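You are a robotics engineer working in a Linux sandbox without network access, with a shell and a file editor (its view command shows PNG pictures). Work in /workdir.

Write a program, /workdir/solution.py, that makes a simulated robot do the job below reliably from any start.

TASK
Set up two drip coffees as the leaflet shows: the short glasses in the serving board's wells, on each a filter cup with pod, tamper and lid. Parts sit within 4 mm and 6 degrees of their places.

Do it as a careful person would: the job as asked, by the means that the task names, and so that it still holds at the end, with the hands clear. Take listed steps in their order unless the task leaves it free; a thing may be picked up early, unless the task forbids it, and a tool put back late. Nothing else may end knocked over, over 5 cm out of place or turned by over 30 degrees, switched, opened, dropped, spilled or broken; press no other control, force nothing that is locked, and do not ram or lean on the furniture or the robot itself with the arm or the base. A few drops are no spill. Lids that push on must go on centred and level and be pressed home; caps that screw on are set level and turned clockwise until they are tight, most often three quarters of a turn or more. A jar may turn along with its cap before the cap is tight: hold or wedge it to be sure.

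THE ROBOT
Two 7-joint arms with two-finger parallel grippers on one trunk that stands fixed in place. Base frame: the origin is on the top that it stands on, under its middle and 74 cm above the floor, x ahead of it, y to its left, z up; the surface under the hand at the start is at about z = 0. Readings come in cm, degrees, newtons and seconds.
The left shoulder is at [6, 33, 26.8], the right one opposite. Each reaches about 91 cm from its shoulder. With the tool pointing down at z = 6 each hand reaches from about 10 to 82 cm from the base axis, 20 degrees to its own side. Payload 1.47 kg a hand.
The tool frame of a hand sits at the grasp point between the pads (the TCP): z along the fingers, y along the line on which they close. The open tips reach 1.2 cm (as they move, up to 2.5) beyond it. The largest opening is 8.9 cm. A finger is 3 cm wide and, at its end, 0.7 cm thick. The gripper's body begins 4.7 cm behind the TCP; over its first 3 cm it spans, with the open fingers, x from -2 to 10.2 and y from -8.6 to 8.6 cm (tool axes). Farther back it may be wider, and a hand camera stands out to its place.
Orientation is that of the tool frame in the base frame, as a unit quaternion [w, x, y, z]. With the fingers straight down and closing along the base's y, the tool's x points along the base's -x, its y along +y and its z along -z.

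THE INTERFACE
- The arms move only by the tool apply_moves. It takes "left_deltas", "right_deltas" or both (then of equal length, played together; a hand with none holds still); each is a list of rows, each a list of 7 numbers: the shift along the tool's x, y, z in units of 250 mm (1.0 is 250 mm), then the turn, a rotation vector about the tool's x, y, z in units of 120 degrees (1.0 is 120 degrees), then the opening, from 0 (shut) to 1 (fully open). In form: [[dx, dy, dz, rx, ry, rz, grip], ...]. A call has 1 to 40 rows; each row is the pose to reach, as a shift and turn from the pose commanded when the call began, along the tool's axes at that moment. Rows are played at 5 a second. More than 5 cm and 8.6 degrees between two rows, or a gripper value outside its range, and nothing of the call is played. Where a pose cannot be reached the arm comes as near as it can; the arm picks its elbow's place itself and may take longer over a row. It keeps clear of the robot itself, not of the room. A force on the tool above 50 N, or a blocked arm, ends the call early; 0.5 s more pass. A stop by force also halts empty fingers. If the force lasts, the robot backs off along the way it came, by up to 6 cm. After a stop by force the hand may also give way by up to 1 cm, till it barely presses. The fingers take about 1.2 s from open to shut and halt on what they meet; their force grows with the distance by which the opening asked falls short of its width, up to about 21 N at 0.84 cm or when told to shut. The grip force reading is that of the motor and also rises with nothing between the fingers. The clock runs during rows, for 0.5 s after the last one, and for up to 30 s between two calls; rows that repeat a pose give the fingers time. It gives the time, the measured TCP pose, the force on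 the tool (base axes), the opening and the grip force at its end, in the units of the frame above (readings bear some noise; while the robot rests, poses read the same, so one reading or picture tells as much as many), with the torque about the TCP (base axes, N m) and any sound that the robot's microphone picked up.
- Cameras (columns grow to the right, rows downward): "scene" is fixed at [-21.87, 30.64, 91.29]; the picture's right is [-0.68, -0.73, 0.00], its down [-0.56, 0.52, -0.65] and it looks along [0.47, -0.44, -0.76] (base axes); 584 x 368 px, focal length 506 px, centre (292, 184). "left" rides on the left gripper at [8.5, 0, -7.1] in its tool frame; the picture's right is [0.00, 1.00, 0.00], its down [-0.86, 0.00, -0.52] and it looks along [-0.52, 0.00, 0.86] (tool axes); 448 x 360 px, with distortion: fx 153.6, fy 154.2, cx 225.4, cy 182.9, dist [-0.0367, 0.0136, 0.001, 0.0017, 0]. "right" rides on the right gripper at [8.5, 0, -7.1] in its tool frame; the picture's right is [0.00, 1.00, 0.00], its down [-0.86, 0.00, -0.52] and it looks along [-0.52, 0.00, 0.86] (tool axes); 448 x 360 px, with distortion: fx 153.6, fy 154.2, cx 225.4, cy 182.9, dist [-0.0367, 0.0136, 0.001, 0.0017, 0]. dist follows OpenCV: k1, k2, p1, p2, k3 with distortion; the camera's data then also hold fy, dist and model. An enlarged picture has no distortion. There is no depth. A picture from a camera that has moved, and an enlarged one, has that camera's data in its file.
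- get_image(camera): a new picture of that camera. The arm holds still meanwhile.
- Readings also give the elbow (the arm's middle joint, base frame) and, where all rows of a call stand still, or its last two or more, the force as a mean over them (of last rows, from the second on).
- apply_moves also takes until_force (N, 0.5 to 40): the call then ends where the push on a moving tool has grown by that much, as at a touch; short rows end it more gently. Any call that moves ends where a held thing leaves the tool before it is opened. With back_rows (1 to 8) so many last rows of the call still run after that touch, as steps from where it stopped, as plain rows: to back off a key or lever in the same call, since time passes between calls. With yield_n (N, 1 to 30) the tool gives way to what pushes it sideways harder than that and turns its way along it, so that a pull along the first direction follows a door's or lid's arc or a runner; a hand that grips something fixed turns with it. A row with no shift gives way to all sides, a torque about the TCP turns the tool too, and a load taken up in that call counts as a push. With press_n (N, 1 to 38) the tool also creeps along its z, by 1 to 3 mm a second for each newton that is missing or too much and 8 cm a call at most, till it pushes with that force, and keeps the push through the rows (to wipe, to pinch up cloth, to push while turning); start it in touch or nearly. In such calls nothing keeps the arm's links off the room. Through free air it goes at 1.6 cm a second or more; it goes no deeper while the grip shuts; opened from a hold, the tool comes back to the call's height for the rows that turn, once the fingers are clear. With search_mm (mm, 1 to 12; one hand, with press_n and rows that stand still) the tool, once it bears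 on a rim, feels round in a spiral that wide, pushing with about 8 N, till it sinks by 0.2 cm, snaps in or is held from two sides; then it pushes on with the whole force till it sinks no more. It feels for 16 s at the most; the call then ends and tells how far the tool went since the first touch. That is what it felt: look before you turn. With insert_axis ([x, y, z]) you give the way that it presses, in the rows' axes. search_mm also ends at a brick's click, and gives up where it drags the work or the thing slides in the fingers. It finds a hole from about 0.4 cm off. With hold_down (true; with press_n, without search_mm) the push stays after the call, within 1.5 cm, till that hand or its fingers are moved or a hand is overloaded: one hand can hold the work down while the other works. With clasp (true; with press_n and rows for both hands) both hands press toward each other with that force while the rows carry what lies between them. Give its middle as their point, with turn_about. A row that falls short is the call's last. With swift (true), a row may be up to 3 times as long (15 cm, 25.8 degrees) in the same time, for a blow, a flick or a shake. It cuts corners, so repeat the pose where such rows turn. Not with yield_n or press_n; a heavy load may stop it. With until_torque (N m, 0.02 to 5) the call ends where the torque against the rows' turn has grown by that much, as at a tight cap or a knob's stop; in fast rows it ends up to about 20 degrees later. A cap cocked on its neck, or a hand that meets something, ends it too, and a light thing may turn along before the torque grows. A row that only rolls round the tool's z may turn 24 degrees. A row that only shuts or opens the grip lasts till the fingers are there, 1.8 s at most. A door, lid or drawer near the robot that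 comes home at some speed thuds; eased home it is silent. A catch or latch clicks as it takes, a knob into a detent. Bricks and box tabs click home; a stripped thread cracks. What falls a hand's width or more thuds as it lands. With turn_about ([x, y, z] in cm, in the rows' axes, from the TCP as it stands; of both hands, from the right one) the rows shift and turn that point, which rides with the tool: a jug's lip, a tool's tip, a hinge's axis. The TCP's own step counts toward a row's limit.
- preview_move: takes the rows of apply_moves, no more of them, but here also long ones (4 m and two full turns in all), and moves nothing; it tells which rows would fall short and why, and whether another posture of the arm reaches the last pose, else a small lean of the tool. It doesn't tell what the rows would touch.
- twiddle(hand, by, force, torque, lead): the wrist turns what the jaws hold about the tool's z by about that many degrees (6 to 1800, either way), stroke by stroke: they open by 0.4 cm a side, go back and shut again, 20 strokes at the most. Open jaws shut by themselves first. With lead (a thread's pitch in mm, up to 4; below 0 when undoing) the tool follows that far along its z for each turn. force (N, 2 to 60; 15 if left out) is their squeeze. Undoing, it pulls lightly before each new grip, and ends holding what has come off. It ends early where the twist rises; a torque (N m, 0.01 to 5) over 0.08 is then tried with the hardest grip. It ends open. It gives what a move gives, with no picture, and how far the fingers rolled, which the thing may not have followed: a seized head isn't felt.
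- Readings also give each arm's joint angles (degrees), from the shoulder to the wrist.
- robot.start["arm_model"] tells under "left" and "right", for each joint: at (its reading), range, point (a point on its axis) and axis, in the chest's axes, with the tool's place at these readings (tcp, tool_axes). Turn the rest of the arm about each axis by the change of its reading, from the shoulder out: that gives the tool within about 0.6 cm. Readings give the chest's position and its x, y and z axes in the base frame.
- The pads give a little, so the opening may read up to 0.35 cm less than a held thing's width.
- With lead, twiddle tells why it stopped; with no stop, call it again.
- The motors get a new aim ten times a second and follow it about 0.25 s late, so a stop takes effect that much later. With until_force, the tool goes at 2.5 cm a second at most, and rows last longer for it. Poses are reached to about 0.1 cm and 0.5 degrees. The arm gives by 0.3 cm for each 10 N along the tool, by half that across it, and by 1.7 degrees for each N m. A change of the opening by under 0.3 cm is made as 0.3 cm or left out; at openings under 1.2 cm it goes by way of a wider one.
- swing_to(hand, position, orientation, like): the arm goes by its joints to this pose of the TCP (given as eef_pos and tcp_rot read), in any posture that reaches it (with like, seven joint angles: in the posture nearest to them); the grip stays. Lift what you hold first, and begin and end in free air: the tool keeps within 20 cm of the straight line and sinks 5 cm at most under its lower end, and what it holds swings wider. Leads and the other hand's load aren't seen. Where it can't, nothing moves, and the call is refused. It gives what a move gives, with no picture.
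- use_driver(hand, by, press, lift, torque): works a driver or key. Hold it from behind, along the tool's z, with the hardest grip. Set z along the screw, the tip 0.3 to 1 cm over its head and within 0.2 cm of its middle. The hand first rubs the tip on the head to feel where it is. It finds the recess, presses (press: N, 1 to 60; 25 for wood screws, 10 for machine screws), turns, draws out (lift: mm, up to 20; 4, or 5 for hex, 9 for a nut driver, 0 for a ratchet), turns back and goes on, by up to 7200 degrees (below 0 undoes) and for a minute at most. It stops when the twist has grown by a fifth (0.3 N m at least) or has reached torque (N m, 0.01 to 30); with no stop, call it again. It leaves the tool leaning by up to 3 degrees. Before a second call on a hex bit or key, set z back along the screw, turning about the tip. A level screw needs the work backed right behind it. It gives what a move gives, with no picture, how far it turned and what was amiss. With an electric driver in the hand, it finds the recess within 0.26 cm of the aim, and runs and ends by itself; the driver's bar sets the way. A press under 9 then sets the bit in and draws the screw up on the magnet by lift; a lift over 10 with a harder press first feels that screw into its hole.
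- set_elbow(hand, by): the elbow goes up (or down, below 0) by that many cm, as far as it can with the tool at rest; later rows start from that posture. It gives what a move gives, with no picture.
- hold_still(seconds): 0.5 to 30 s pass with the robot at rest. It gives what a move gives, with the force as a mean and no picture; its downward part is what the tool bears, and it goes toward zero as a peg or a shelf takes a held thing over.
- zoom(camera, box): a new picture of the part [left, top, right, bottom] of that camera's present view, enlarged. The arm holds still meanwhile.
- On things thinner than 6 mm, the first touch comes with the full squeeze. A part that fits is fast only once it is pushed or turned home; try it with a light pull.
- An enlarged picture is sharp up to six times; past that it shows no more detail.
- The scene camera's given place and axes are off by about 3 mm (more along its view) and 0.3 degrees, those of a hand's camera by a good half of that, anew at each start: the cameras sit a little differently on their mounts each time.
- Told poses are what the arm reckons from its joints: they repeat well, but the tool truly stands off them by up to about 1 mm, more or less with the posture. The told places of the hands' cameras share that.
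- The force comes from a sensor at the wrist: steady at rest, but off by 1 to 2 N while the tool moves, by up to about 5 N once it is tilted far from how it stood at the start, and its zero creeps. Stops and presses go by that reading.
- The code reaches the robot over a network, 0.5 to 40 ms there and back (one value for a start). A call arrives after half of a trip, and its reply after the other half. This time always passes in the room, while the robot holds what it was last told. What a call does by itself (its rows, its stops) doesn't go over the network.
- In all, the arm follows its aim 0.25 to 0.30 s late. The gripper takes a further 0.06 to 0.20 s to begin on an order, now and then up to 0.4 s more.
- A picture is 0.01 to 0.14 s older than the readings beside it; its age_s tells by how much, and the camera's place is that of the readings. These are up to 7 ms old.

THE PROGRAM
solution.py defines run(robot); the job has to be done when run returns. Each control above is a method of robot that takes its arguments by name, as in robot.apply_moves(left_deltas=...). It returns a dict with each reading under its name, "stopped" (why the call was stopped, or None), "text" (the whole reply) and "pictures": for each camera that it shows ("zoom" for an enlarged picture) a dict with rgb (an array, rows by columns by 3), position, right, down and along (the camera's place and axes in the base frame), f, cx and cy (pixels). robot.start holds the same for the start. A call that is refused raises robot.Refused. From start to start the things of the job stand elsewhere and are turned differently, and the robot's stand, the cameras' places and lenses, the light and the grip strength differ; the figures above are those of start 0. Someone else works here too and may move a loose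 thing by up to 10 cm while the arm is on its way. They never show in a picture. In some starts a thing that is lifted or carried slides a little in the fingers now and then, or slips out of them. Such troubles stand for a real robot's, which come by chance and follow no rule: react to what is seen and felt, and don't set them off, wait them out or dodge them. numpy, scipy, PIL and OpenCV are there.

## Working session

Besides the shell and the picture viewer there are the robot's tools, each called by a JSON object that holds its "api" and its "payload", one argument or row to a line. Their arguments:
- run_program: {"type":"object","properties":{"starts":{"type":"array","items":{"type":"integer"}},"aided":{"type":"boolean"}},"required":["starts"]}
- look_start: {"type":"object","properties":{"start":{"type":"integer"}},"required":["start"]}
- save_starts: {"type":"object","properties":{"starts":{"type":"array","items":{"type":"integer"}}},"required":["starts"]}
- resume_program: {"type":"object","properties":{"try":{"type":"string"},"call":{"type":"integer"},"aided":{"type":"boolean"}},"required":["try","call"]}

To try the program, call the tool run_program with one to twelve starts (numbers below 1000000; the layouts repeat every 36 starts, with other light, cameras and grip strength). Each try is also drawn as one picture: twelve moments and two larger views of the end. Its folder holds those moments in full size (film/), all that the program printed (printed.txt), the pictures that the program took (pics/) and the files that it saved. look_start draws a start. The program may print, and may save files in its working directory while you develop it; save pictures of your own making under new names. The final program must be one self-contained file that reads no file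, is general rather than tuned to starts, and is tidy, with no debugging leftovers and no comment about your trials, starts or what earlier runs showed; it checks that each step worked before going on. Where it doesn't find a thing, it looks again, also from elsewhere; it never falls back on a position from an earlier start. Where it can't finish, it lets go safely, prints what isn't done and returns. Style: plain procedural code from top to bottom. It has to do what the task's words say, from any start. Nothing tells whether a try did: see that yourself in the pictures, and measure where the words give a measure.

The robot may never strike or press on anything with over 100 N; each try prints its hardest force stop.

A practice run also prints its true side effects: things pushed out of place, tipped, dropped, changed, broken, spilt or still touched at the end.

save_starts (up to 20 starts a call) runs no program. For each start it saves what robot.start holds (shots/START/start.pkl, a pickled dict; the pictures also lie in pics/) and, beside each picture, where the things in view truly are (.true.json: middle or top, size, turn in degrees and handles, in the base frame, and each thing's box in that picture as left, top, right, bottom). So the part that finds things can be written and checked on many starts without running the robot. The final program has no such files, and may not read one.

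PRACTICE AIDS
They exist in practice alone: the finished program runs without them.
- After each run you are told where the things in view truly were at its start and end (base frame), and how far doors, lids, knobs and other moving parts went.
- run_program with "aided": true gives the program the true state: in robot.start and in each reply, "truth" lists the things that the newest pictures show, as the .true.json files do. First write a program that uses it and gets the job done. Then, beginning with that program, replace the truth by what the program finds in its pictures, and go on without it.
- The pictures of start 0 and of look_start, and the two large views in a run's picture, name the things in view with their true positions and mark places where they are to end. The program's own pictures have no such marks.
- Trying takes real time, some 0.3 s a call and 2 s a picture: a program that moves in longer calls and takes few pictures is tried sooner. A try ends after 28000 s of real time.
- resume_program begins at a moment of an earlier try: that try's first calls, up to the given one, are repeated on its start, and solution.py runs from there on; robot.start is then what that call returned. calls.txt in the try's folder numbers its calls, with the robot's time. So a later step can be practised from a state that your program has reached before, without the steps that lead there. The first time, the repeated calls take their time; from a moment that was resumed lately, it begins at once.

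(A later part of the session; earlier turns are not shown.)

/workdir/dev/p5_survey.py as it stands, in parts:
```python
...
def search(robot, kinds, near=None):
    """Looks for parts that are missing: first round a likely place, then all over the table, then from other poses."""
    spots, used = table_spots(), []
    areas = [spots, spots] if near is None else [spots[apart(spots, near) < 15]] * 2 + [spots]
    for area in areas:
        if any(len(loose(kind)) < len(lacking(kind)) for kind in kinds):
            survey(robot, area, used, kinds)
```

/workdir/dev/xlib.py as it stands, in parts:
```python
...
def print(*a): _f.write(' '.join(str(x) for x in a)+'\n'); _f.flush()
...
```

{"api": "run_program", "payload": {
  "starts": [2,8,14,16,19,22,23,28,29,30,31,33],
  "aided": true
}}

```text
start 2: the program ran to its end; ended at 384 s after 302 calls; force stops 0; side effects: none; picture: runs/013_start2/film.png
truly, at the start (base frame, cm): serving board middle [20.7, -26.8, 1.2], turned -102.0 degrees; short glass middle [36.6, -20.1, 3.9], turned 24.0 degrees; filter cup middle [21.4, 14.0, 2.9], turned -71.0 degrees; coffee pod middle [35.5, -1.6, 0.8], turned -51.0 degrees; coffee tamper middle [35.2, 12.7, 1.5], turned 27.0 degrees; filter lid middle [17.0, -0.7, 1.5], turned 174.0 degrees; short glass middle [43.6, -54.6, 3.9], turned 68.0 degrees; filter cup middle [30.1, -58.7, 2.9], turned -7.0 degrees; coffee pod middle [37.4, -42.9, 0.8], turned 82.0 degrees; coffee tamper middle [12.6, -46.4, 1.5], turned 109.0 degrees; filter lid middle [44.2, -32.9, 1.5], turned 83.0 degrees; coffee leaflet middle [62.0, -26.7, 13.3], turned -95.0 degrees
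truly, at the end (base frame, cm): serving board middle [20.7, -26.8, 1.2], turned -102.0 degrees; short glass middle [22.2, -20.8, 5.1], turned 1.0 degrees; filter cup middle [22.0, -20.7, 11.3], turned -116.0 degrees; filter lid middle [21.9, -20.7, 15.1], turned 152.0 degrees; short glass middle [19.5, -32.8, 5.1], turned -44.0 degrees; filter cup middle [19.6, -32.7, 11.3], turned -15.0 degrees; filter lid middle [19.5, -32.7, 15.1], turned -75.0 degrees

start 8: the program ran to its end; ended at 352 s after 286 calls; force stops 0; side effects: none; picture: runs/013_start8/film.png
truly, at the start (base frame, cm): serving board middle [57.3, 17.4, 1.2], turned -163.0 degrees; short glass middle [79.6, 11.4, 3.9], turned -134.0 degrees; filter cup middle [71.6, 47.9, 2.9], turned 130.0 degrees; coffee pod middle [86.9, 30.2, 0.8], turned -130.0 degrees; coffee tamper middle [77.8, 28.8, 1.5], turned 50.0 degrees; filter lid middle [56.3, 31.6, 1.5], turned -36.0 degrees; short glass middle [37.1, 14.3, 3.9], turned -97.0 degrees; filter cup middle [24.8, 10.6, 2.9], turned -116.0 degrees; coffee pod middle [38.6, 26.2, 0.8], turned 21.0 degrees; coffee tamper middle [59.8, 3.6, 1.5], turned -123.0 degrees; filter lid middle [41.3, -0.6, 1.5], turned 84.0 degrees; coffee leaflet middle [62.2, -15.1, 13.3], turned -175.0 degrees
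truly, at the end (base frame, cm): serving board middle [57.3, 17.4, 1.2], turned -163.0 degrees; short glass middle [63.2, 19.1, 5.1], turned -120.0 degrees; filter cup middle [63.2, 19.1, 11.3], turned 70.0 degrees; filter lid middle [63.2, 18.9, 15.1], turned -51.0 degrees; short glass middle [51.4, 15.7, 5.1], turned -108.0 degrees; filter cup middle [51.4, 15.7, 11.3], turned -138.0 degrees; filter lid middle [51.4, 15.7, 15.1], turned 85.0 degrees

start 14: the program ran to its end; ended at 359 s after 300 calls; force stops 0; side effects: none; picture: runs/013_start14/film.png
truly, at the start (base frame, cm): serving board middle [44.2, -2.1, 1.2], turned 173.0 degrees; short glass middle [58.7, 13.6, 3.9], turned -100.0 degrees; filter cup middle [77.7, 3.3, 2.9], turned -175.0 degrees; coffee pod middle [73.1, -22.8, 0.8], turned -168.0 degrees; coffee tamper middle [61.7, 1.6, 1.5], turned 95.0 degrees; filter lid middle [41.9, -16.0, 1.5], turned 179.0 degrees; short glass middle [40.5, 10.8, 3.9], turned -59.0 degrees; filter cup middle [14.8, 16.3, 2.9], turned -175.0 degrees; coffee pod middle [29.2, -18.7, 0.8], turned -119.0 degrees; coffee tamper middle [49.9, 10.9, 1.5], turned 51.0 degrees; filter lid middle [26.9, 15.4, 1.5], turned 23.0 degrees; coffee leaflet middle [55.0, -39.2, 13.3], turned 164.0 degrees
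truly, at the end (base frame, cm): serving board middle [44.2, -2.1, 1.2], turned 173.0 degrees; short glass middle [50.4, -2.9, 5.1], turned -122.0 degrees; filter cup middle [50.4, -2.9, 11.3], turned -33.0 degrees; filter lid middle [50.3, -2.9, 15.1], turned -166.0 degrees; short glass middle [38.0, -1.3, 5.1], turned -66.0 degrees; filter cup middle [37.9, -1.4, 11.3], turned 80.0 degrees; filter lid middle [37.9, -1.3, 15.1], turned 16.0 degrees; coffee leaflet middle [55.0, -39.2, 13.3], turned 164.0 degrees

start 16: the program ran to its end; ended at 322 s after 271 calls; force stops 0; side effects: none; picture: runs/013_start16/film.png
truly, at the start (base frame, cm): serving board middle [54.6, -3.2, 1.2], turned -5.0 degrees; short glass middle [57.3, 8.9, 3.9], turned 119.0 degrees; filter cup middle [46.0, -22.3, 2.9], turned 68.0 degrees; coffee pod middle [23.8, -9.3, 0.8], turned 122.0 degrees; coffee tamper middle [37.1, 6.2, 1.5], turned -83.0 degrees; filter lid middle [30.4, 18.6, 1.5], turned 87.0 degrees; short glass middle [73.4, -18.6, 3.9], turned -6.0 degrees; filter cup middle [85.2, -24.0, 2.9], turned 70.0 degrees; coffee pod middle [61.1, -17.3, 0.8], turned 120.0 degrees; coffee tamper middle [82.2, -0.1, 1.5], turned 176.0 degrees; filter lid middle [73.2, 10.2, 1.5], turned 58.0 degrees; coffee leaflet middle [59.8, 28.6, 13.3], turned 3.0 degrees
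truly, at the end (base frame, cm): serving board middle [54.6, -3.2, 1.2], turned -5.0 degrees; short glass middle [60.8, -3.7, 5.1], turned 110.0 degrees; filter cup middle [60.8, -3.7, 11.3], turned 82.0 degrees; filter lid middle [60.7, -3.8, 15.1], turned 35.0 degrees; short glass middle [48.4, -2.8, 5.1], turned 16.0 degrees; filter cup middle [48.5, -2.7, 11.3], turned 100.0 degrees; filter lid middle [48.6, -2.7, 15.1], turned 44.0 degrees; coffee leaflet middle [59.8, 28.6, 13.3], turned 3.0 degrees

start 19: the program ran to its end; ended at 379 s after 315 calls; force stops 0; side effects: none; picture: runs/013_start19/film.png
truly, at the start (base frame, cm): serving board middle [45.2, 19.8, 1.2], turned -75.0 degrees; short glass middle [82.3, 5.5, 3.9], turned -84.0 degrees; filter cup middle [68.6, 33.9, 2.9], turned 89.0 degrees; coffee pod middle [61.2, 5.4, 0.8], turned -120.0 degrees; coffee tamper middle [86.1, -7.8, 1.5], turned 141.0 degrees; filter lid middle [63.1, -4.8, 1.5], turned 18.0 degrees; short glass middle [31.6, 5.7, 3.9], turned 70.0 degrees; filter cup middle [17.1, 8.8, 2.9], turned -115.0 degrees; coffee pod middle [25.7, -4.1, 0.8], turned -180.0 degrees; coffee tamper middle [35.6, -5.5, 1.5], turned -111.0 degrees; filter lid middle [51.1, -8.8, 1.5], turned -167.0 degrees; coffee leaflet middle [70.6, -27.3, 13.3], turned -173.0 degrees
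truly, at the end (base frame, cm): serving board middle [45.2, 19.8, 1.2], turned -75.0 degrees; short glass middle [43.6, 25.9, 5.1], turned 171.0 degrees; filter cup middle [46.9, 13.9, 11.3], turned 66.0 degrees; filter lid middle [43.9, 25.9, 15.1], turned 40.0 degrees; short glass middle [46.9, 13.8, 5.1], turned 93.0 degrees; filter cup middle [43.8, 25.9, 11.3], turned -52.0 degrees; filter lid middle [46.8, 14.0, 15.1], turned -145.0 degrees

start 22: the program ran to its end; ended at 309 s after 268 calls; force stops 0; side effects: none; picture: runs/013_start22/film.png
truly, at the start (base frame, cm): serving board middle [45.4, 22.9, 1.2], turned -149.0 degrees; short glass middle [47.6, 50.4, 3.9], turned -162.0 degrees; filter cup middle [80.1, 46.4, 2.9], turned 53.0 degrees; coffee pod middle [71.1, 23.1, 0.8], turned -23.0 degrees; coffee tamper middle [59.1, 34.6, 1.5], turned 163.0 degrees; filter lid middle [52.5, 10.3, 1.5], turned -9.0 degrees; short glass middle [17.8, 20.1, 3.9], turned 97.0 degrees; filter cup middle [5.4, 18.1, 2.9], turned -144.0 degrees; coffee pod middle [36.1, 4.7, 0.8], turned -84.0 degrees; coffee tamper middle [26.8, 11.2, 1.5], turned -108.0 degrees; filter lid middle [33.8, 41.0, 1.5], turned -44.0 degrees; coffee leaflet middle [65.9, -3.4, 13.3], turned -155.0 degrees
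truly, at the end (base frame, cm): serving board middle [45.5, 22.9, 1.2], turned -149.0 degrees; short glass middle [50.8, 26.0, 5.1], turned 169.0 degrees; filter cup middle [40.1, 19.7, 11.3], turned 25.0 degrees; filter lid middle [40.1, 19.6, 15.1], turned 6.0 degrees; short glass middle [40.2, 19.6, 5.1], turned 120.0 degrees; filter cup middle [50.8, 26.1, 11.3], turned -107.0 degrees; filter lid middle [50.7, 26.1, 15.1], turned -67.0 degrees

start 23: the program ran to its end; ended at 339 s after 275 calls; force stops 0; side effects: none; picture: runs/013_start23/film.png
truly, at the start (base frame, cm): serving board middle [50.5, 1.5, 1.2], turned -6.0 degrees; short glass middle [26.9, -0.1, 3.9], turned 135.0 degrees; filter cup middle [14.8, -9.8, 2.9], turned -156.0 degrees; coffee pod middle [47.7, 15.7, 0.8], turned 101.0 degrees; coffee tamper middle [44.7, -21.2, 1.5], turned 133.0 degrees; filter lid middle [71.8, 7.0, 1.5], turned -12.0 degrees; short glass middle [55.1, -19.7, 3.9], turned 179.0 degrees; filter cup middle [83.3, -24.6, 2.9], turned 40.0 degrees; coffee pod middle [66.1, -22.6, 0.8], turned -19.0 degrees; coffee tamper middle [71.6, 16.5, 1.5], turned -58.0 degrees; filter lid middle [72.6, -7.1, 1.5], turned -156.0 degrees; coffee leaflet middle [43.1, 33.2, 13.3], turned -6.0 degrees
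truly, at the end (base frame, cm): serving board middle [50.5, 1.5, 1.2], turned -6.0 degrees; short glass middle [56.5, 0.8, 5.1], turned 164.0 degrees; filter cup middle [44.3, 2.2, 11.3], turned -111.0 degrees; filter lid middle [56.6, 0.8, 15.1], turned -20.0 degrees; short glass middle [44.3, 2.2, 5.1], turned -165.0 degrees; filter cup middle [56.7, 0.7, 11.3], turned 174.0 degrees; filter lid middle [44.2, 2.1, 15.1], turned -88.0 degrees; coffee leaflet middle [43.1, 33.2, 13.3], turned -6.0 degrees

start 28: the program ran to its end; ended at 333 s after 276 calls; force stops 0; side effects: none; picture: runs/013_start28/film.png
truly, at the start (base frame, cm): serving board middle [28.6, -13.9, 1.2], turned -81.0 degrees; short glass middle [13.7, -5.9, 3.9], turned 130.0 degrees; filter cup middle [36.3, 18.1, 2.9], turned -8.0 degrees; coffee pod middle [32.7, 8.2, 0.8], turned 6.0 degrees; coffee tamper middle [21.9, 3.6, 1.5], turned -107.0 degrees; filter lid middle [41.1, -3.9, 1.5], turned -134.0 degrees; short glass middle [21.4, -36.0, 3.9], turned -94.0 degrees; filter cup middle [6.3, -44.9, 2.9], turned -5.0 degrees; coffee pod middle [46.7, -30.8, 0.8], turned 61.0 degrees; coffee tamper middle [16.9, -21.4, 1.5], turned -12.0 degrees; filter lid middle [43.2, -20.7, 1.5], turned -11.0 degrees; coffee leaflet middle [62.5, -9.6, 13.3], turned -82.0 degrees
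truly, at the end (base frame, cm): serving board middle [28.6, -13.9, 1.2], turned -81.0 degrees; short glass middle [27.7, -7.8, 5.1], turned 146.0 degrees; filter cup middle [29.6, -20.1, 11.3], turned -53.0 degrees; filter lid middle [29.7, -20.0, 15.1], turned -157.0 degrees; short glass middle [29.6, -20.0, 5.1], turned 11.0 degrees; filter cup middle [27.7, -7.7, 11.3], turned 122.0 degrees; filter lid middle [27.7, -7.6, 15.1], turned -18.0 degrees

start 29: the program ran to its end; ended at 361 s after 295 calls; force stops 0; side effects: none; picture: runs/013_start29/film.png
truly, at the start (base frame, cm): serving board middle [53.2, -3.8, 1.2], turned -180.0 degrees; short glass middle [66.6, -22.6, 3.9], turned 105.0 degrees; filter cup middle [79.8, 7.0, 2.9], turned 139.0 degrees; coffee pod middle [49.2, 13.3, 0.8], turned -139.0 degrees; coffee tamper middle [57.5, -20.1, 1.5], turned -148.0 degrees; filter lid middle [72.1, -6.8, 1.5], turned -85.0 degrees; short glass middle [67.6, 7.4, 3.9], turned 172.0 degrees; filter cup middle [20.2, 0.2, 2.9], turned 20.0 degrees; coffee pod middle [19.3, -10.9, 0.8], turned -119.0 degrees; coffee tamper middle [30.2, 0.4, 1.5], turned -174.0 degrees; filter lid middle [38.8, -15.8, 1.5], turned 50.0 degrees; coffee leaflet middle [56.0, -39.8, 13.3], turned 166.0 degrees
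truly, at the end (base frame, cm): serving board middle [53.2, -3.8, 1.2], turned -180.0 degrees; short glass middle [47.0, -3.9, 5.1], turned 140.0 degrees; filter cup middle [47.1, -3.9, 11.3], turned 116.0 degrees; filter lid middle [47.1, -3.9, 15.1], turned -70.0 degrees; short glass middle [59.4, -3.8, 5.1], turned 157.0 degrees; filter cup middle [59.3, -3.8, 11.3], turned -18.0 degrees; filter lid middle [59.3, -3.7, 15.1], turned 63.0 degrees; coffee leaflet middle [56.0, -39.8, 13.3], turned 166.0 degrees

start 30: the program ran to its end; ended at 350 s after 285 calls; force stops 0; side effects: none; picture: runs/013_start30/film.png
truly, at the start (base frame, cm): serving board middle [46.2, -14.8, 1.2], turned -73.0 degrees; short glass middle [28.4, -2.2, 3.9], turned -27.0 degrees; filter cup middle [13.0, -5.3, 2.9], turned -71.0 degrees; coffee pod middle [32.1, 16.0, 0.8], turned 176.0 degrees; coffee tamper middle [47.2, 5.3, 1.5], turned 2.0 degrees; filter lid middle [23.2, 19.5, 1.5], turned 172.0 degrees; short glass middle [67.3, -22.2, 3.9], turned -66.0 degrees; filter cup middle [82.1, -24.7, 2.9], turned -157.0 degrees; coffee pod middle [66.6, -5.8, 0.8], turned -179.0 degrees; coffee tamper middle [81.0, -7.1, 1.5], turned -55.0 degrees; filter lid middle [65.2, 6.3, 1.5], turned 168.0 degrees; coffee leaflet middle [58.7, 28.4, 13.3], turned -3.0 degrees
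truly, at the end (base frame, cm): serving board middle [46.2, -14.8, 1.2], turned -73.0 degrees; short glass middle [47.9, -20.8, 5.1], turned -21.0 degrees; filter cup middle [48.0, -20.7, 11.3], turned -63.0 degrees; filter lid middle [44.4, -8.8, 15.1], turned 127.0 degrees; short glass middle [44.5, -8.9, 5.1], turned -44.0 degrees; filter cup middle [44.4, -8.8, 11.3], turned -119.0 degrees; filter lid middle [47.9, -20.6, 15.1], turned 138.0 degrees; coffee leaflet middle [58.7, 28.4, 13.3], turned -3.0 degrees

start 31: the program ran to its end; ended at 379 s after 307 calls; force stops 0; side effects: none; picture: runs/013_start31/film.png
truly, at the start (base frame, cm): serving board middle [60.9, 14.2, 1.2], turned -160.0 degrees; short glass middle [79.1, 0.9, 3.9], turned -128.0 degrees; filter cup middle [64.2, 43.3, 2.9], turned 134.0 degrees; coffee pod middle [57.2, 31.4, 0.8], turned 94.0 degrees; coffee tamper middle [90.8, 17.1, 1.5], turned -176.0 degrees; filter lid middle [62.7, -0.4, 1.5], turned -93.0 degrees; short glass middle [39.0, 11.9, 3.9], turned -136.0 degrees; filter cup middle [26.9, 15.2, 2.9], turned -169.0 degrees; coffee pod middle [42.1, 37.9, 0.8], turned 76.0 degrees; coffee tamper middle [28.2, -5.6, 1.5], turned 4.0 degrees; filter lid middle [48.8, 27.5, 1.5], turned -165.0 degrees; coffee leaflet middle [67.4, -19.2, 13.3], turned -171.0 degrees
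truly, at the end (base frame, cm): serving board middle [60.9, 14.2, 1.2], turned -160.0 degrees; short glass middle [66.8, 16.5, 5.1], turned 149.0 degrees; filter cup middle [66.9, 16.4, 11.3], turned 67.0 degrees; filter lid middle [55.2, 11.8, 15.1], turned -77.0 degrees; short glass middle [55.2, 12.1, 5.1], turned -143.0 degrees; filter cup middle [55.2, 11.9, 11.3], turned 169.0 degrees; filter lid middle [67.0, 16.4, 15.1], turned 143.0 degrees

start 33: the program ran to its end; ended at 350 s after 289 calls; force stops 0; side effects: none; picture: runs/013_start33/film.png
truly, at the start (base frame, cm): serving board middle [31.2, -23.1, 1.2], turned 109.0 degrees; short glass middle [19.3, -29.8, 3.9], turned -22.0 degrees; filter cup middle [38.3, 5.8, 2.9], turned -94.0 degrees; coffee pod middle [50.3, -30.4, 0.8], turned -160.0 degrees; coffee tamper middle [15.4, -16.5, 1.5], turned 59.0 degrees; filter lid middle [24.5, -4.6, 1.5], turned -87.0 degrees; short glass middle [32.3, -44.9, 3.9], turned -87.0 degrees; filter cup middle [54.9, -52.0, 2.9], turned 29.0 degrees; coffee pod middle [5.9, -50.5, 0.8], turned -90.0 degrees; coffee tamper middle [18.8, -44.2, 1.5], turned -150.0 degrees; filter lid middle [45.1, -15.8, 1.5], turned 100.0 degrees; coffee leaflet middle [63.3, -17.4, 13.3], turned -78.0 degrees
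truly, at the end (base frame, cm): serving board middle [31.2, -23.1, 1.2], turned 109.0 degrees; short glass middle [33.2, -29.1, 5.1], turned -29.0 degrees; filter cup middle [29.2, -17.2, 11.3], turned -124.0 degrees; filter lid middle [29.3, -17.2, 15.1], turned -109.0 degrees; short glass middle [29.3, -17.3, 5.1], turned -28.0 degrees; filter cup middle [33.3, -29.0, 11.3], turned 59.0 degrees; filter lid middle [33.4, -28.9, 15.1], turned 85.0 degrees
```

```bash
cd /workdir; ls runs/013_start2; for d in runs/013_*; do n=${d##*start}; cp $d/world.pkl tmp/world/$((n%36)).pkl; done
cat > tmp/sum.py <<'EOF'
import sys,re,numpy as np
for d in sys.argv[1:]:
    L=[l for l in open(d+'/dev.log')]
    ev=[l for l in L if not l.startswith('    #')]
    c=lambda k:sum(k in l for l in ev)
    placed=[l for l in ev if 'PLACED' in l]
    ab=[np.hypot(*map(float,re.search(r'abs \[(.*?)\]',l)[1].split())) for l in placed]
    le=[float(l.split('lean')[1]) for l in placed]
    short=[float(re.search(r'short by (\S+)',l)[1]) for l in ev if 'short by' in l]
    F=max(np.linalg.norm(eval(re.search(r' F(\[.*?\])',l)[1])) for l in L if l.startswith('    #'))
    print(d[5:],'choose',c('choose'),'placed',len(placed),'relay',c('RELAY'),'lost',c('LOST'),'noroute',c('NOROUTE'),'swingfail',c('SWINGFAIL'),'left',sum('left the tool' in l for l in L),'exc',c('EXC'),'maxabs %.2f maxlean %.1f short %.2f..%.2f F %.0f'%(max(ab,default=0),max(le,default=0),min(short,default=0),max(short,default=0),F),ev[-1].split(']')[1].strip())
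EOF
python3 tmp/sum.py runs/013_*; grep -h 'END' runs/013_*/dev.log | cut -c1-250
```

```text
calls.txt
dev.log
film
film.png
pics
pics.json
printed.txt
solution.py
world.pkl
013_start14 choose 12 placed 10 relay 0 lost 0 noroute 0 swingfail 3 left 0 exc 0 maxabs 0.21 maxlean 2.7 short -0.28..0.10 F 2 real time 439.08 cpu 28.09
013_start16 choose 11 placed 10 relay 1 lost 0 noroute 0 swingfail 0 left 0 exc 0 maxabs 0.24 maxlean 2.4 short -0.36..0.31 F 2 real time 408.70 cpu 23.37
013_start19 choose 13 placed 10 relay 1 lost 2 noroute 0 swingfail 1 left 2 exc 0 maxabs 0.17 maxlean 2.9 short -0.30..0.32 F 4 real time 475.72 cpu 28.02
013_start2 choose 11 placed 10 relay 1 lost 0 noroute 0 swingfail 1 left 0 exc 0 maxabs 0.17 maxlean 2.4 short -0.28..0.08 F 4 real time 478.08 cpu 28.83
013_start22 choose 10 placed 10 relay 0 lost 0 noroute 0 swingfail 0 left 0 exc 0 maxabs 0.21 maxlean 2.7 short -0.31..0.05 F 4 real time 391.29 cpu 22.60
013_start23 choose 11 placed 10 relay 0 lost 0 noroute 0 swingfail 0 left 0 exc 0 maxabs 0.13 maxlean 1.4 short -0.34..0.09 F 3 real time 419.72 cpu 24.43
013_start28 choose 10 placed 10 relay 0 lost 0 noroute 0 swingfail 0 left 0 exc 0 maxabs 0.17 maxlean 2.0 short -0.16..0.13 F 1 real time 420.78 cpu 23.79
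013_start29 choose 10 placed 10 relay 0 lost 0 noroute 0 swingfail 0 left 0 exc 0 maxabs 0.19 maxlean 1.8 short -0.16..0.47 F 3 real time 435.56 cpu 24.30
013_start30 choose 11 placed 10 relay 1 lost 0 noroute 0 swingfail 0 left 0 exc 0 maxabs 0.18 maxlean 2.4 short -0.20..0.20 F 2 real time 417.75 cpu 22.07
013_start31 choose 14 placed 10 relay 1 lost 0 noroute 2 swingfail 0 left 0 exc 0 maxabs 0.23 maxlean 3.0 short -0.20..0.11 F 2 real time 466.16 cpu 29.80
013_start33 choose 12 placed 10 relay 0 lost 0 noroute 0 swingfail 1 left 0 exc 0 maxabs 0.16 maxlean 2.4 short -0.37..0.07 F 2 real time 429.75 cpu 25.18
013_start8 choose 12 placed 10 relay 1 lost 0 noroute 0 swingfail 1 left 0 exc 0 maxabs 0.15 maxlean 1.7 short -0.42..0.06 F 3 real time 424.85 cpu 24.13
[ 359.3] END []
[ 321.7] END []
[ 379.2] END []
[ 383.4] END []
[ 308.6] END []
[ 338.6] END []
[ 332.6] END []
[ 360.9] END []
[ 350.3] END []
[ 379.4] END []
[ 350.3] END []
[ 351.9] END []
```

```bash
cd /workdir && grep -B6 -A8 'left the tool' runs/013_start19/dev.log | cut -c1-260; echo; grep -h -A1 'REFUSED\|NOROUTE' runs/013_*/dev.log | grep -v '^--' | sed -e "s/'orientation.*/.../" | cut -c1-200 | grep 'SWINGFAIL\|NOROUTE'; grep -B12 -A12 'short by 0.47' runs/013_start29/dev.log | cut -c1-200
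```

```text
    #166 swing l [39.91, 11.57, 20.4] q[33, -11, 0, 133, 0, 59, 2] F[0.1, -0.2, -0.5] op4.0 0.1N  
    #167 swing l [35.76, -5.62, 10.1] q[51, 13, 1, 123, 0, 44, 0] F[0.3, -0.1, -0.2] op4.0 0.0N  
    #169 apply l [35.71, -5.76, 6.3] q[51, 18, 1, 124, -1, 38, 1] F[0.5, -0.1, -0.1] op4.0 0.1N  
[ 197.8]   see tamper pick pic 61 moved [-0.02 -0.01 -0.01] lean 1.40 match 0.68 err [0.16, -0.22, -0.06]t0
    #171 apply l [35.75, -5.73, 4.0] q[51, 21, 1, 124, -1, 35, 1] F[0.4, -0.1, -0.1] op4.0 0.1N  
    #172 apply l [35.75, -5.73, 3.99] q[51, 21, 1, 124, -1, 35, 1] F[0.4, -0.1, -0.3] op1.37 28.1N  
    #173 apply l [35.67, -5.66, 8.83] q[51, 15, 2, 124, -1, 42, 1] F[0.4, 0.0, -0.4] op0.0 23.0N stopped in row 5 (left hand): the held thing left the tool; the commanded pose is now the  
[ 202.2] LOST {'kind': 'tamper', 'base': array([2.69422296e-16, 0.00000000e+00, 3.99617822e+00]), 'axis': array([-1.2246468e-16,  0.0000000e+00, -1.0000000e+00])} [35.67 -5.66  8.83]
[ 202.2]    TRUTH scene [('tamper', [35.6, -5.3, 1.5], 0)]
[ 202.2]    TRUTH left [('tamper', [35.6, -5.3, 1.5], 0)]
    #177 apply l [35.67, -5.68, 8.78] q[51, 15, 2, 123, -1, 42, 1] F[0.4, 0.0, -0.3] op8.88 0.1N  
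    #178 apply l [35.64, -5.67, 10.9] q[51, 12, 2, 123, -1, 45, 1] F[0.3, -0.2, -0.3] op8.88 0.1N  
    #179 swing l [18.99, -2.69, 33.01] q[70, -29, 0, 131, 0, 66, 0] F[0.5, -0.2, -0.4] op8.88 0.1N  
[ 208.8] survey [('tamper', [86.3, -7.9], 0.97), ('lid', [51.1, -8.9], 1.03), ('lid', [63.0, -5.0], 0.71), ('tamper', [35.7, -5.5], 1.02)]
[ 208.8] choose tamper 0.03 left [35.71 -5.53  0.  ] 0 [ 52.  13.   0. 123.   0.  44.  -0.]
--
[ 248.1]   see tamper pick pic 73 moved [0.01 0.04 0.32] lean 0.24 match 0.69 err [-0.06, -0.23, 0.27]t0
    #212 apply r [85.05, -8.28, 3.71] q[18, 71, 0, 51, -4, 23, 6] F[0.2, 0.2, 0.1] op4.0 0.0N  
    #213 apply r [85.05, -8.28, 3.72] q[18, 71, 0, 51, -4, 23, 6] F[0.1, 0.2, 0.2] op1.37 28.1N  
    #214 apply r [85.06, -8.26, 9.72] q[18, 64, 0, 54, -4, 28, 6] F[-0.1, 0.1, -0.5] op1.37 27.6N  
[ 253.3]   see tamper check_grip pic 74 moved [ 0.07 -0.23  0.21] lean 0.65 match 0.55 err [0.02, -0.23, 0.3]t0
[ 253.3]    grip [-1.13  0.25  3.44] tilt -35.00
    #216 swing r [81.96, -2.49, 9.42] q[21, 61, 1, 60, 4, 25, -9] F[-0.6, 0.4, -3.9] op0.0 23.0N stopped (right hand): the held thing left the tool; the commanded pose is now the measured 
[ 255.2] SWINGFAIL right [21. 61.  1. 60.  4. 25. -9.] [ 38.  55.   7.  68.  31.  35. -64.] [2.97 2.81]
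[ 255.2] LOST {'kind': 'tamper', 'base': array([-1.13486832,  0.24531768,  3.43647613]), 'axis': array([ 0.57357644,  0.        , -0.81915204])} [81.96 -2.49  9.42]
[ 255.2]    TRUTH scene [('tamper', [85.0, -8.1, 1.5], 0)]
[ 255.2]    TRUTH right [('tamper', [85.0, -8.1, 1.5], 0)]
    #220 apply r [81.94, -2.38, 9.38] q[21, 61, 1, 60, 4, 25, -8] F[0.0, 0.2, 0.0] op8.88 0.0N  
    #221 apply r [81.94, -2.4, 11.45] q[21, 59, 1, 60, 4, 26, -7] F[0.1, 0.0, -0.1] op8.88 0.0N  
    #222 swing r [69.01, -21.87, 33.07] q[11, 24, -2, 73, 1, 72, -1] F[-0.1, 0.3, 0.0] op8.88 0.0N  
[ 261.9] survey [('lid', [51.1, -8.9], 1.03), ('lid', [63.0, -5.0], 0.71), ('tamper', [85.0, -8.4], 1.01)]

[ 130.8] SWINGFAIL right [35. 21.  1. 75. -1. 84.  7.] [ 80.  13.  -0. 119.  -0.  48.  13.] [12.41  1.57]
[ 130.8] SWINGFAIL right [35. 21.  1. 75. -1. 84.  7.] [ 80.  13.  -0. 119.  -0.  48.  13.] [12.41  1.57]
[ 130.8] SWINGFAIL right [35. 21.  1. 75. -1. 84.  7.] [ 80.  13.  -0. 119.  -0.  48.  43.] [12.41  1.57]
[ 162.3] SWINGFAIL right [-41.  -0.  12. 137. -33.  66. 141.] [ -14.  -17.   -5.  143.    5.   88. -170.] [4.36 3.82]
[  75.3] NOROUTE left [22. 60.  2. 45.  1. 52. -7.] [ 14.   8.   0. 130.  12.  18. -19.] [2.57 1.5 ]
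[  75.3] NOROUTE left [22. 60.  2. 45.  1. 52. -7.] [ 11.  11.  -1. 125.  27.  25. -50.] [2.57 1.5 ]
[  84.0] SWINGFAIL left [ 61.  -9.  -1. 114.  -0.  64.   0.] [75. 44. -1. 64. 11. 79. 56.] [14.    1.48]
[  25.2] SWINGFAIL left [  9. -37.   0. 108.   0.  96.  -0.] [ 20. -72.   0. 150.   0.  90.   0.] [6.82 3.2 ]
    #241 apply l [39.02, -16.03, 10.21] q[54, 31, 2, 96, -1, 53, 4] F[0.3, -0.4, -0.1] op1.6 28.6N  
[ 300.1]   see lid check_grip pic 79 moved [-0.01  0.07 -0.04] lean 2.72 match 0.57 err [0.15, -0.01, -0.03]t0
[ 300.1]    grip [-0.07 -0.03  4.24] tilt 0.00
    #243 swing l [47.01, -8.07, 27.94] q[46, 21, -1, 81, 0, 78, 0] F[0.6, 0.1, 0.3] op1.56 28.0N  
    #244 swing l [53.04, 1.23, 21.94] q[34, 19, 0, 94, 0, 67, -3] F[0.5, 0.1, 0.3] op1.56 27.3N  
[ 303.4]   see cup set_in pic 80 moved [-0.02 -0.03  0.14] lean 0.04 match 0.73 err [0.27, 0.06, 0.14]t0
    #246 apply l [59.57, -3.77, 21.96] q[34, 38, 1, 64, 0, 78, -3] F[0.3, 0.0, -0.2] op1.56 28.3N  
    #247 apply l [59.73, -3.72, 19.44] q[34, 38, 1, 68, 0, 73, -3] F[0.3, -0.1, 0.0] op1.56 27.8N  
[ 306.9]   see lid check_grip pic 81 moved [ 0.11 -0.1  -0.17] lean 3.33 match 0.55 err [0.25, -0.02, 0.03]t0
[ 306.9]    grip [ 0.08 -0.02  4.41] tilt 0.00
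    #249 apply l [59.55, -3.6, 19.38] q[34, 38, 1, 68, 0, 73, -3] F[0.4, 0.2, 0.0] op1.56 27.8N  
    #250 apply l [59.51, -3.65, 18.57] q[34, 39, 1, 69, -1, 72, -3] F[0.4, 0.0, 0.2] op1.56 27.7N stopped in row 9 (left hand): the force on the tool changed by as much as was asked; the c 
[ 310.2]    lowered, short by 0.47 off [-0.01 -0.  ]
    #251 apply l [59.46, -3.62, 21.93] q[34, 38, 1, 65, -1, 78, -3] F[0.7, 0.0, 0.0] op1.56 27.4N  
[ 311.4]   see lid check_grip pic 82 moved [-0.11  0.15 -0.07] lean 1.41 match 0.53 err [0.19, 0.0, -0.05]t3
[ 311.4]    grip [-0.09 -0.07  4.48] tilt 0.00
    #253 swing l [53.03, 1.26, 22.22] q[33, 19, 1, 93, 0, 68, -3] F[0.2, -0.3, 0.3] op1.56 28.2N  
[ 312.9]   see cup set_in pic 83 moved [-0.03 -0.    0.19] lean 0.06 match 0.74 err [0.26, -0.01, 0.19]t0
    #255 apply l [59.69, -3.78, 22.35] q[34, 38, 1, 64, -1, 78, -3] F[0.3, -0.1, 0.1] op1.56 28.1N  
    #256 apply l [59.62, -3.75, 19.57] q[33, 38, 2, 68, -1, 73, -3] F[0.4, 0.0, 0.6] op1.56 28.7N  
[ 315.6]   see lid check_grip pic 84 moved [ 0.01 -0.03  0.06] lean 1.50 match 0.53 err [0.27, -0.07, 0.05]t3
[ 315.6]    grip [-0.07 -0.06  4.41] tilt 0.00
    #258 apply l [59.61, -3.74, 19.48] q[34, 39, 1, 67, -1, 74, -2] F[0.2, 0.1, -0.3] op1.56 27.4N  
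    #259 apply l [59.6, -3.83, 18.08] q[34, 39, 2, 70, -1, 72, -2] F[0.3, 0.4, 1.0] op1.56 27.7N stopped in row 12 (left hand): the force on the tool changed by as much as was asked; the  
[ 319.7]    lowered, short by -0.08 off [-0.01 -0.09]
```

```bash
cd /workdir && for n in 14 2 8 33; do echo == $n; grep -B1 -A1 'REFUSED' runs/013_start$n/dev.log | sed -e "s/'orientation.*'like'/../" -e "s/'orientation.\{60,130\}\] /.. /" | cut -c1-330 | head -8; done; grep -B3 'SWINGFAIL' runs/013_start19/dev.log | head -3 | cut -c1-200; grep -v '^    #' runs/013_start31/dev.log | sed -n 1,200p | grep -A4 -B6 NOROUTE | cut -c1-200
```

```text
== 14
    #112 swing r [53.29, 0.52, 31.54] q[35, 21, 1, 75, -1, 84, 7] F[0.1, 0.0, -0.1] op8.45 0.0N  
[ 130.8] REFUSED 113 swing_to {'hand': 'right', 'position': [14.55124341231214, 16.19068735647822, 12.607680491181881], 'orientation': [2.4272612952049554e-16, 0.8314696123025451, 0.5555702330196024, -2.6837308664949417e-17], 'lik it found no way there; nothing moved
[ 130.8] SWINGFAIL right [35. 21.  1. 75. -1. 84.  7.] [ 80.  13.  -0. 119.  -0.  48.  13.] [12.41  1.57]
[ 130.8] REFUSED 114 swing_to {'hand': 'right', 'position': [14.55124341231214, 16.19068735647822, 12.607680491181881], 'orientation': [2.4272612952049554e-16, 0.8314696123025451, 0.5555702330196024, -2.6837308664949417e-17], 'lik it found no way there; nothing moved
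[ 130.8] SWINGFAIL right [35. 21.  1. 75. -1. 84.  7.] [ 80.  13.  -0. 119.  -0.  48.  13.] [12.41  1.57]
[ 130.8] choose cup 2.36 right [14.55 16.19  0.  ] 0 [ 80.  13.  -0. 119.  -0.  48.  43.]
[ 130.8] REFUSED 115 swing_to {'hand': 'right', 'position': [14.55124341231215, 16.19068735647823, 12.607680491181895], ..: it found no way there; nothing moved
[ 130.8] SWINGFAIL right [35. 21.  1. 75. -1. 84.  7.] [ 80.  13.  -0. 119.  -0.  48.  43.] [12.41  1.57]
== 2
[ 162.3]    grip [-2.82  0.19  4.44] tilt -35.00
[ 162.3] REFUSED 133 swing_to {'hand': 'right', 'position': [26.863620602782085, -37.296617099669334, 17.756196856184744], .. it found no way there; nothing moved
[ 162.3] SWINGFAIL right [-41.  -0.  12. 137. -33.  66. 141.] [ -14.  -17.   -5.  143.    5.   88. -170.] [4.36 3.82]
== 8
    #22 swing l [34.65, 27.98, 49.07] q[9, -37, 0, 108, 0, 96, 0] F[0.3, -0.2, -0.1] op8.88 0.1N  
[  25.2] REFUSED 23 swing_to {'hand': 'left', 'position': [16.34663082482097, 29.257774068538176, 44.99999999999582], ..: [1 it found no way there; nothing moved
[  25.2] SWINGFAIL left [  9. -37.   0. 108.   0.  96.  -0.] [ 20. -72.   0. 150.   0.  90.   0.] [6.82 3.2 ]
== 33
[  84.0] choose glass 6.81 left [ 19.58 -29.62   0.  ] 12 [75. 44. -1. 64. 11. 79. 56.]
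[  84.0] REFUSED 77 swing_to {'hand': 'left', 'position': [19.641568194715056, -29.639083945803407, 16.591120638498282], 'orientation': [-0.013643702288940343, 0.9860136226866169, -0.12981115608188942, -0.10363420777401611], 'lik it found no way there; nothing moved
[  84.0] SWINGFAIL left [ 61.  -9.  -1. 114.  -0.  64.   0.] [75. 44. -1. 64. 11. 79. 56.] [14.    1.48]
[ 253.3]   see tamper check_grip pic 74 moved [ 0.07 -0.23  0.21] lean 0.65 match 0.55 err [0.02, -0.23, 0.3]t0
[ 253.3]    grip [-1.13  0.25  3.44] tilt -35.00
    #216 swing r [81.96, -2.49, 9.42] q[21, 61, 1, 60, 4, 25, -9] F[-0.6, 0.4, -3.9] op0.0 23.0N stopped (right hand): the held thing left the tool; the commanded pose is now the measured 
[  60.2]   see glass set_in pic 29 moved [-0.    0.05 -0.13] lean 0.13 match 0.69 err [0.02, -0.18, 0.36]t0
[  60.2] PLACED glass rel [-0.    0.05 -0.13] abs [-0.    0.05] lean 0.13
[  60.2] choose glass 5.71 left [79.15  0.72  0.  ] -24 [23. 59.  0. 46.  3. 51. -8.]
[  68.9]   see glass pick pic 31 moved [-0.03  0.11 -0.09] lean 0.82 match 0.50 err [0.08, -0.28, -0.09]t0
[  75.3]   see glass check_grip pic 32 moved [-0.17 -0.12 -0.2 ] lean 0.11 match 0.47 err [-0.01, -0.18, -0.17]t0
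[  75.3]    grip [-3.01  0.19  6.84] tilt -24.00
[  75.3] NOROUTE left [22. 60.  2. 45.  1. 52. -7.] [ 14.   8.   0. 130.  12.  18. -19.] [2.57 1.5 ]
[  75.3]   see glass check_grip pic 33 moved [-0.02 -0.   -0.02] lean 0.07 match 0.47 err [-0.03, -0.18, -0.2]t0
[  75.3]    grip [-3.03  0.2   6.86] tilt -24.00
[  75.3] NOROUTE left [22. 60.  2. 45.  1. 52. -7.] [ 11.  11.  -1. 125.  27.  25. -50.] [2.57 1.5 ]
[  75.3]   see glass check_grip pic 34 moved [ 0.01 -0.    0.02] lean 0.06 match 0.49 err [-0.01, -0.18, -0.17]t0
[  75.3]    grip [-3.01  0.19  6.84] tilt -24.00
[  81.0]   see well set_in pic 35 moved [-0.22 -0.17 -0.02] lean 0.25 match 0.84 err [-0.15, 0.11, -0.02]t0
[  83.6]   see glass check_grip pic 36 moved [-0.01  0.03 -0.01] lean 0.13 match 0.57 err [-0.23, 0.04, -0.2]t0
```

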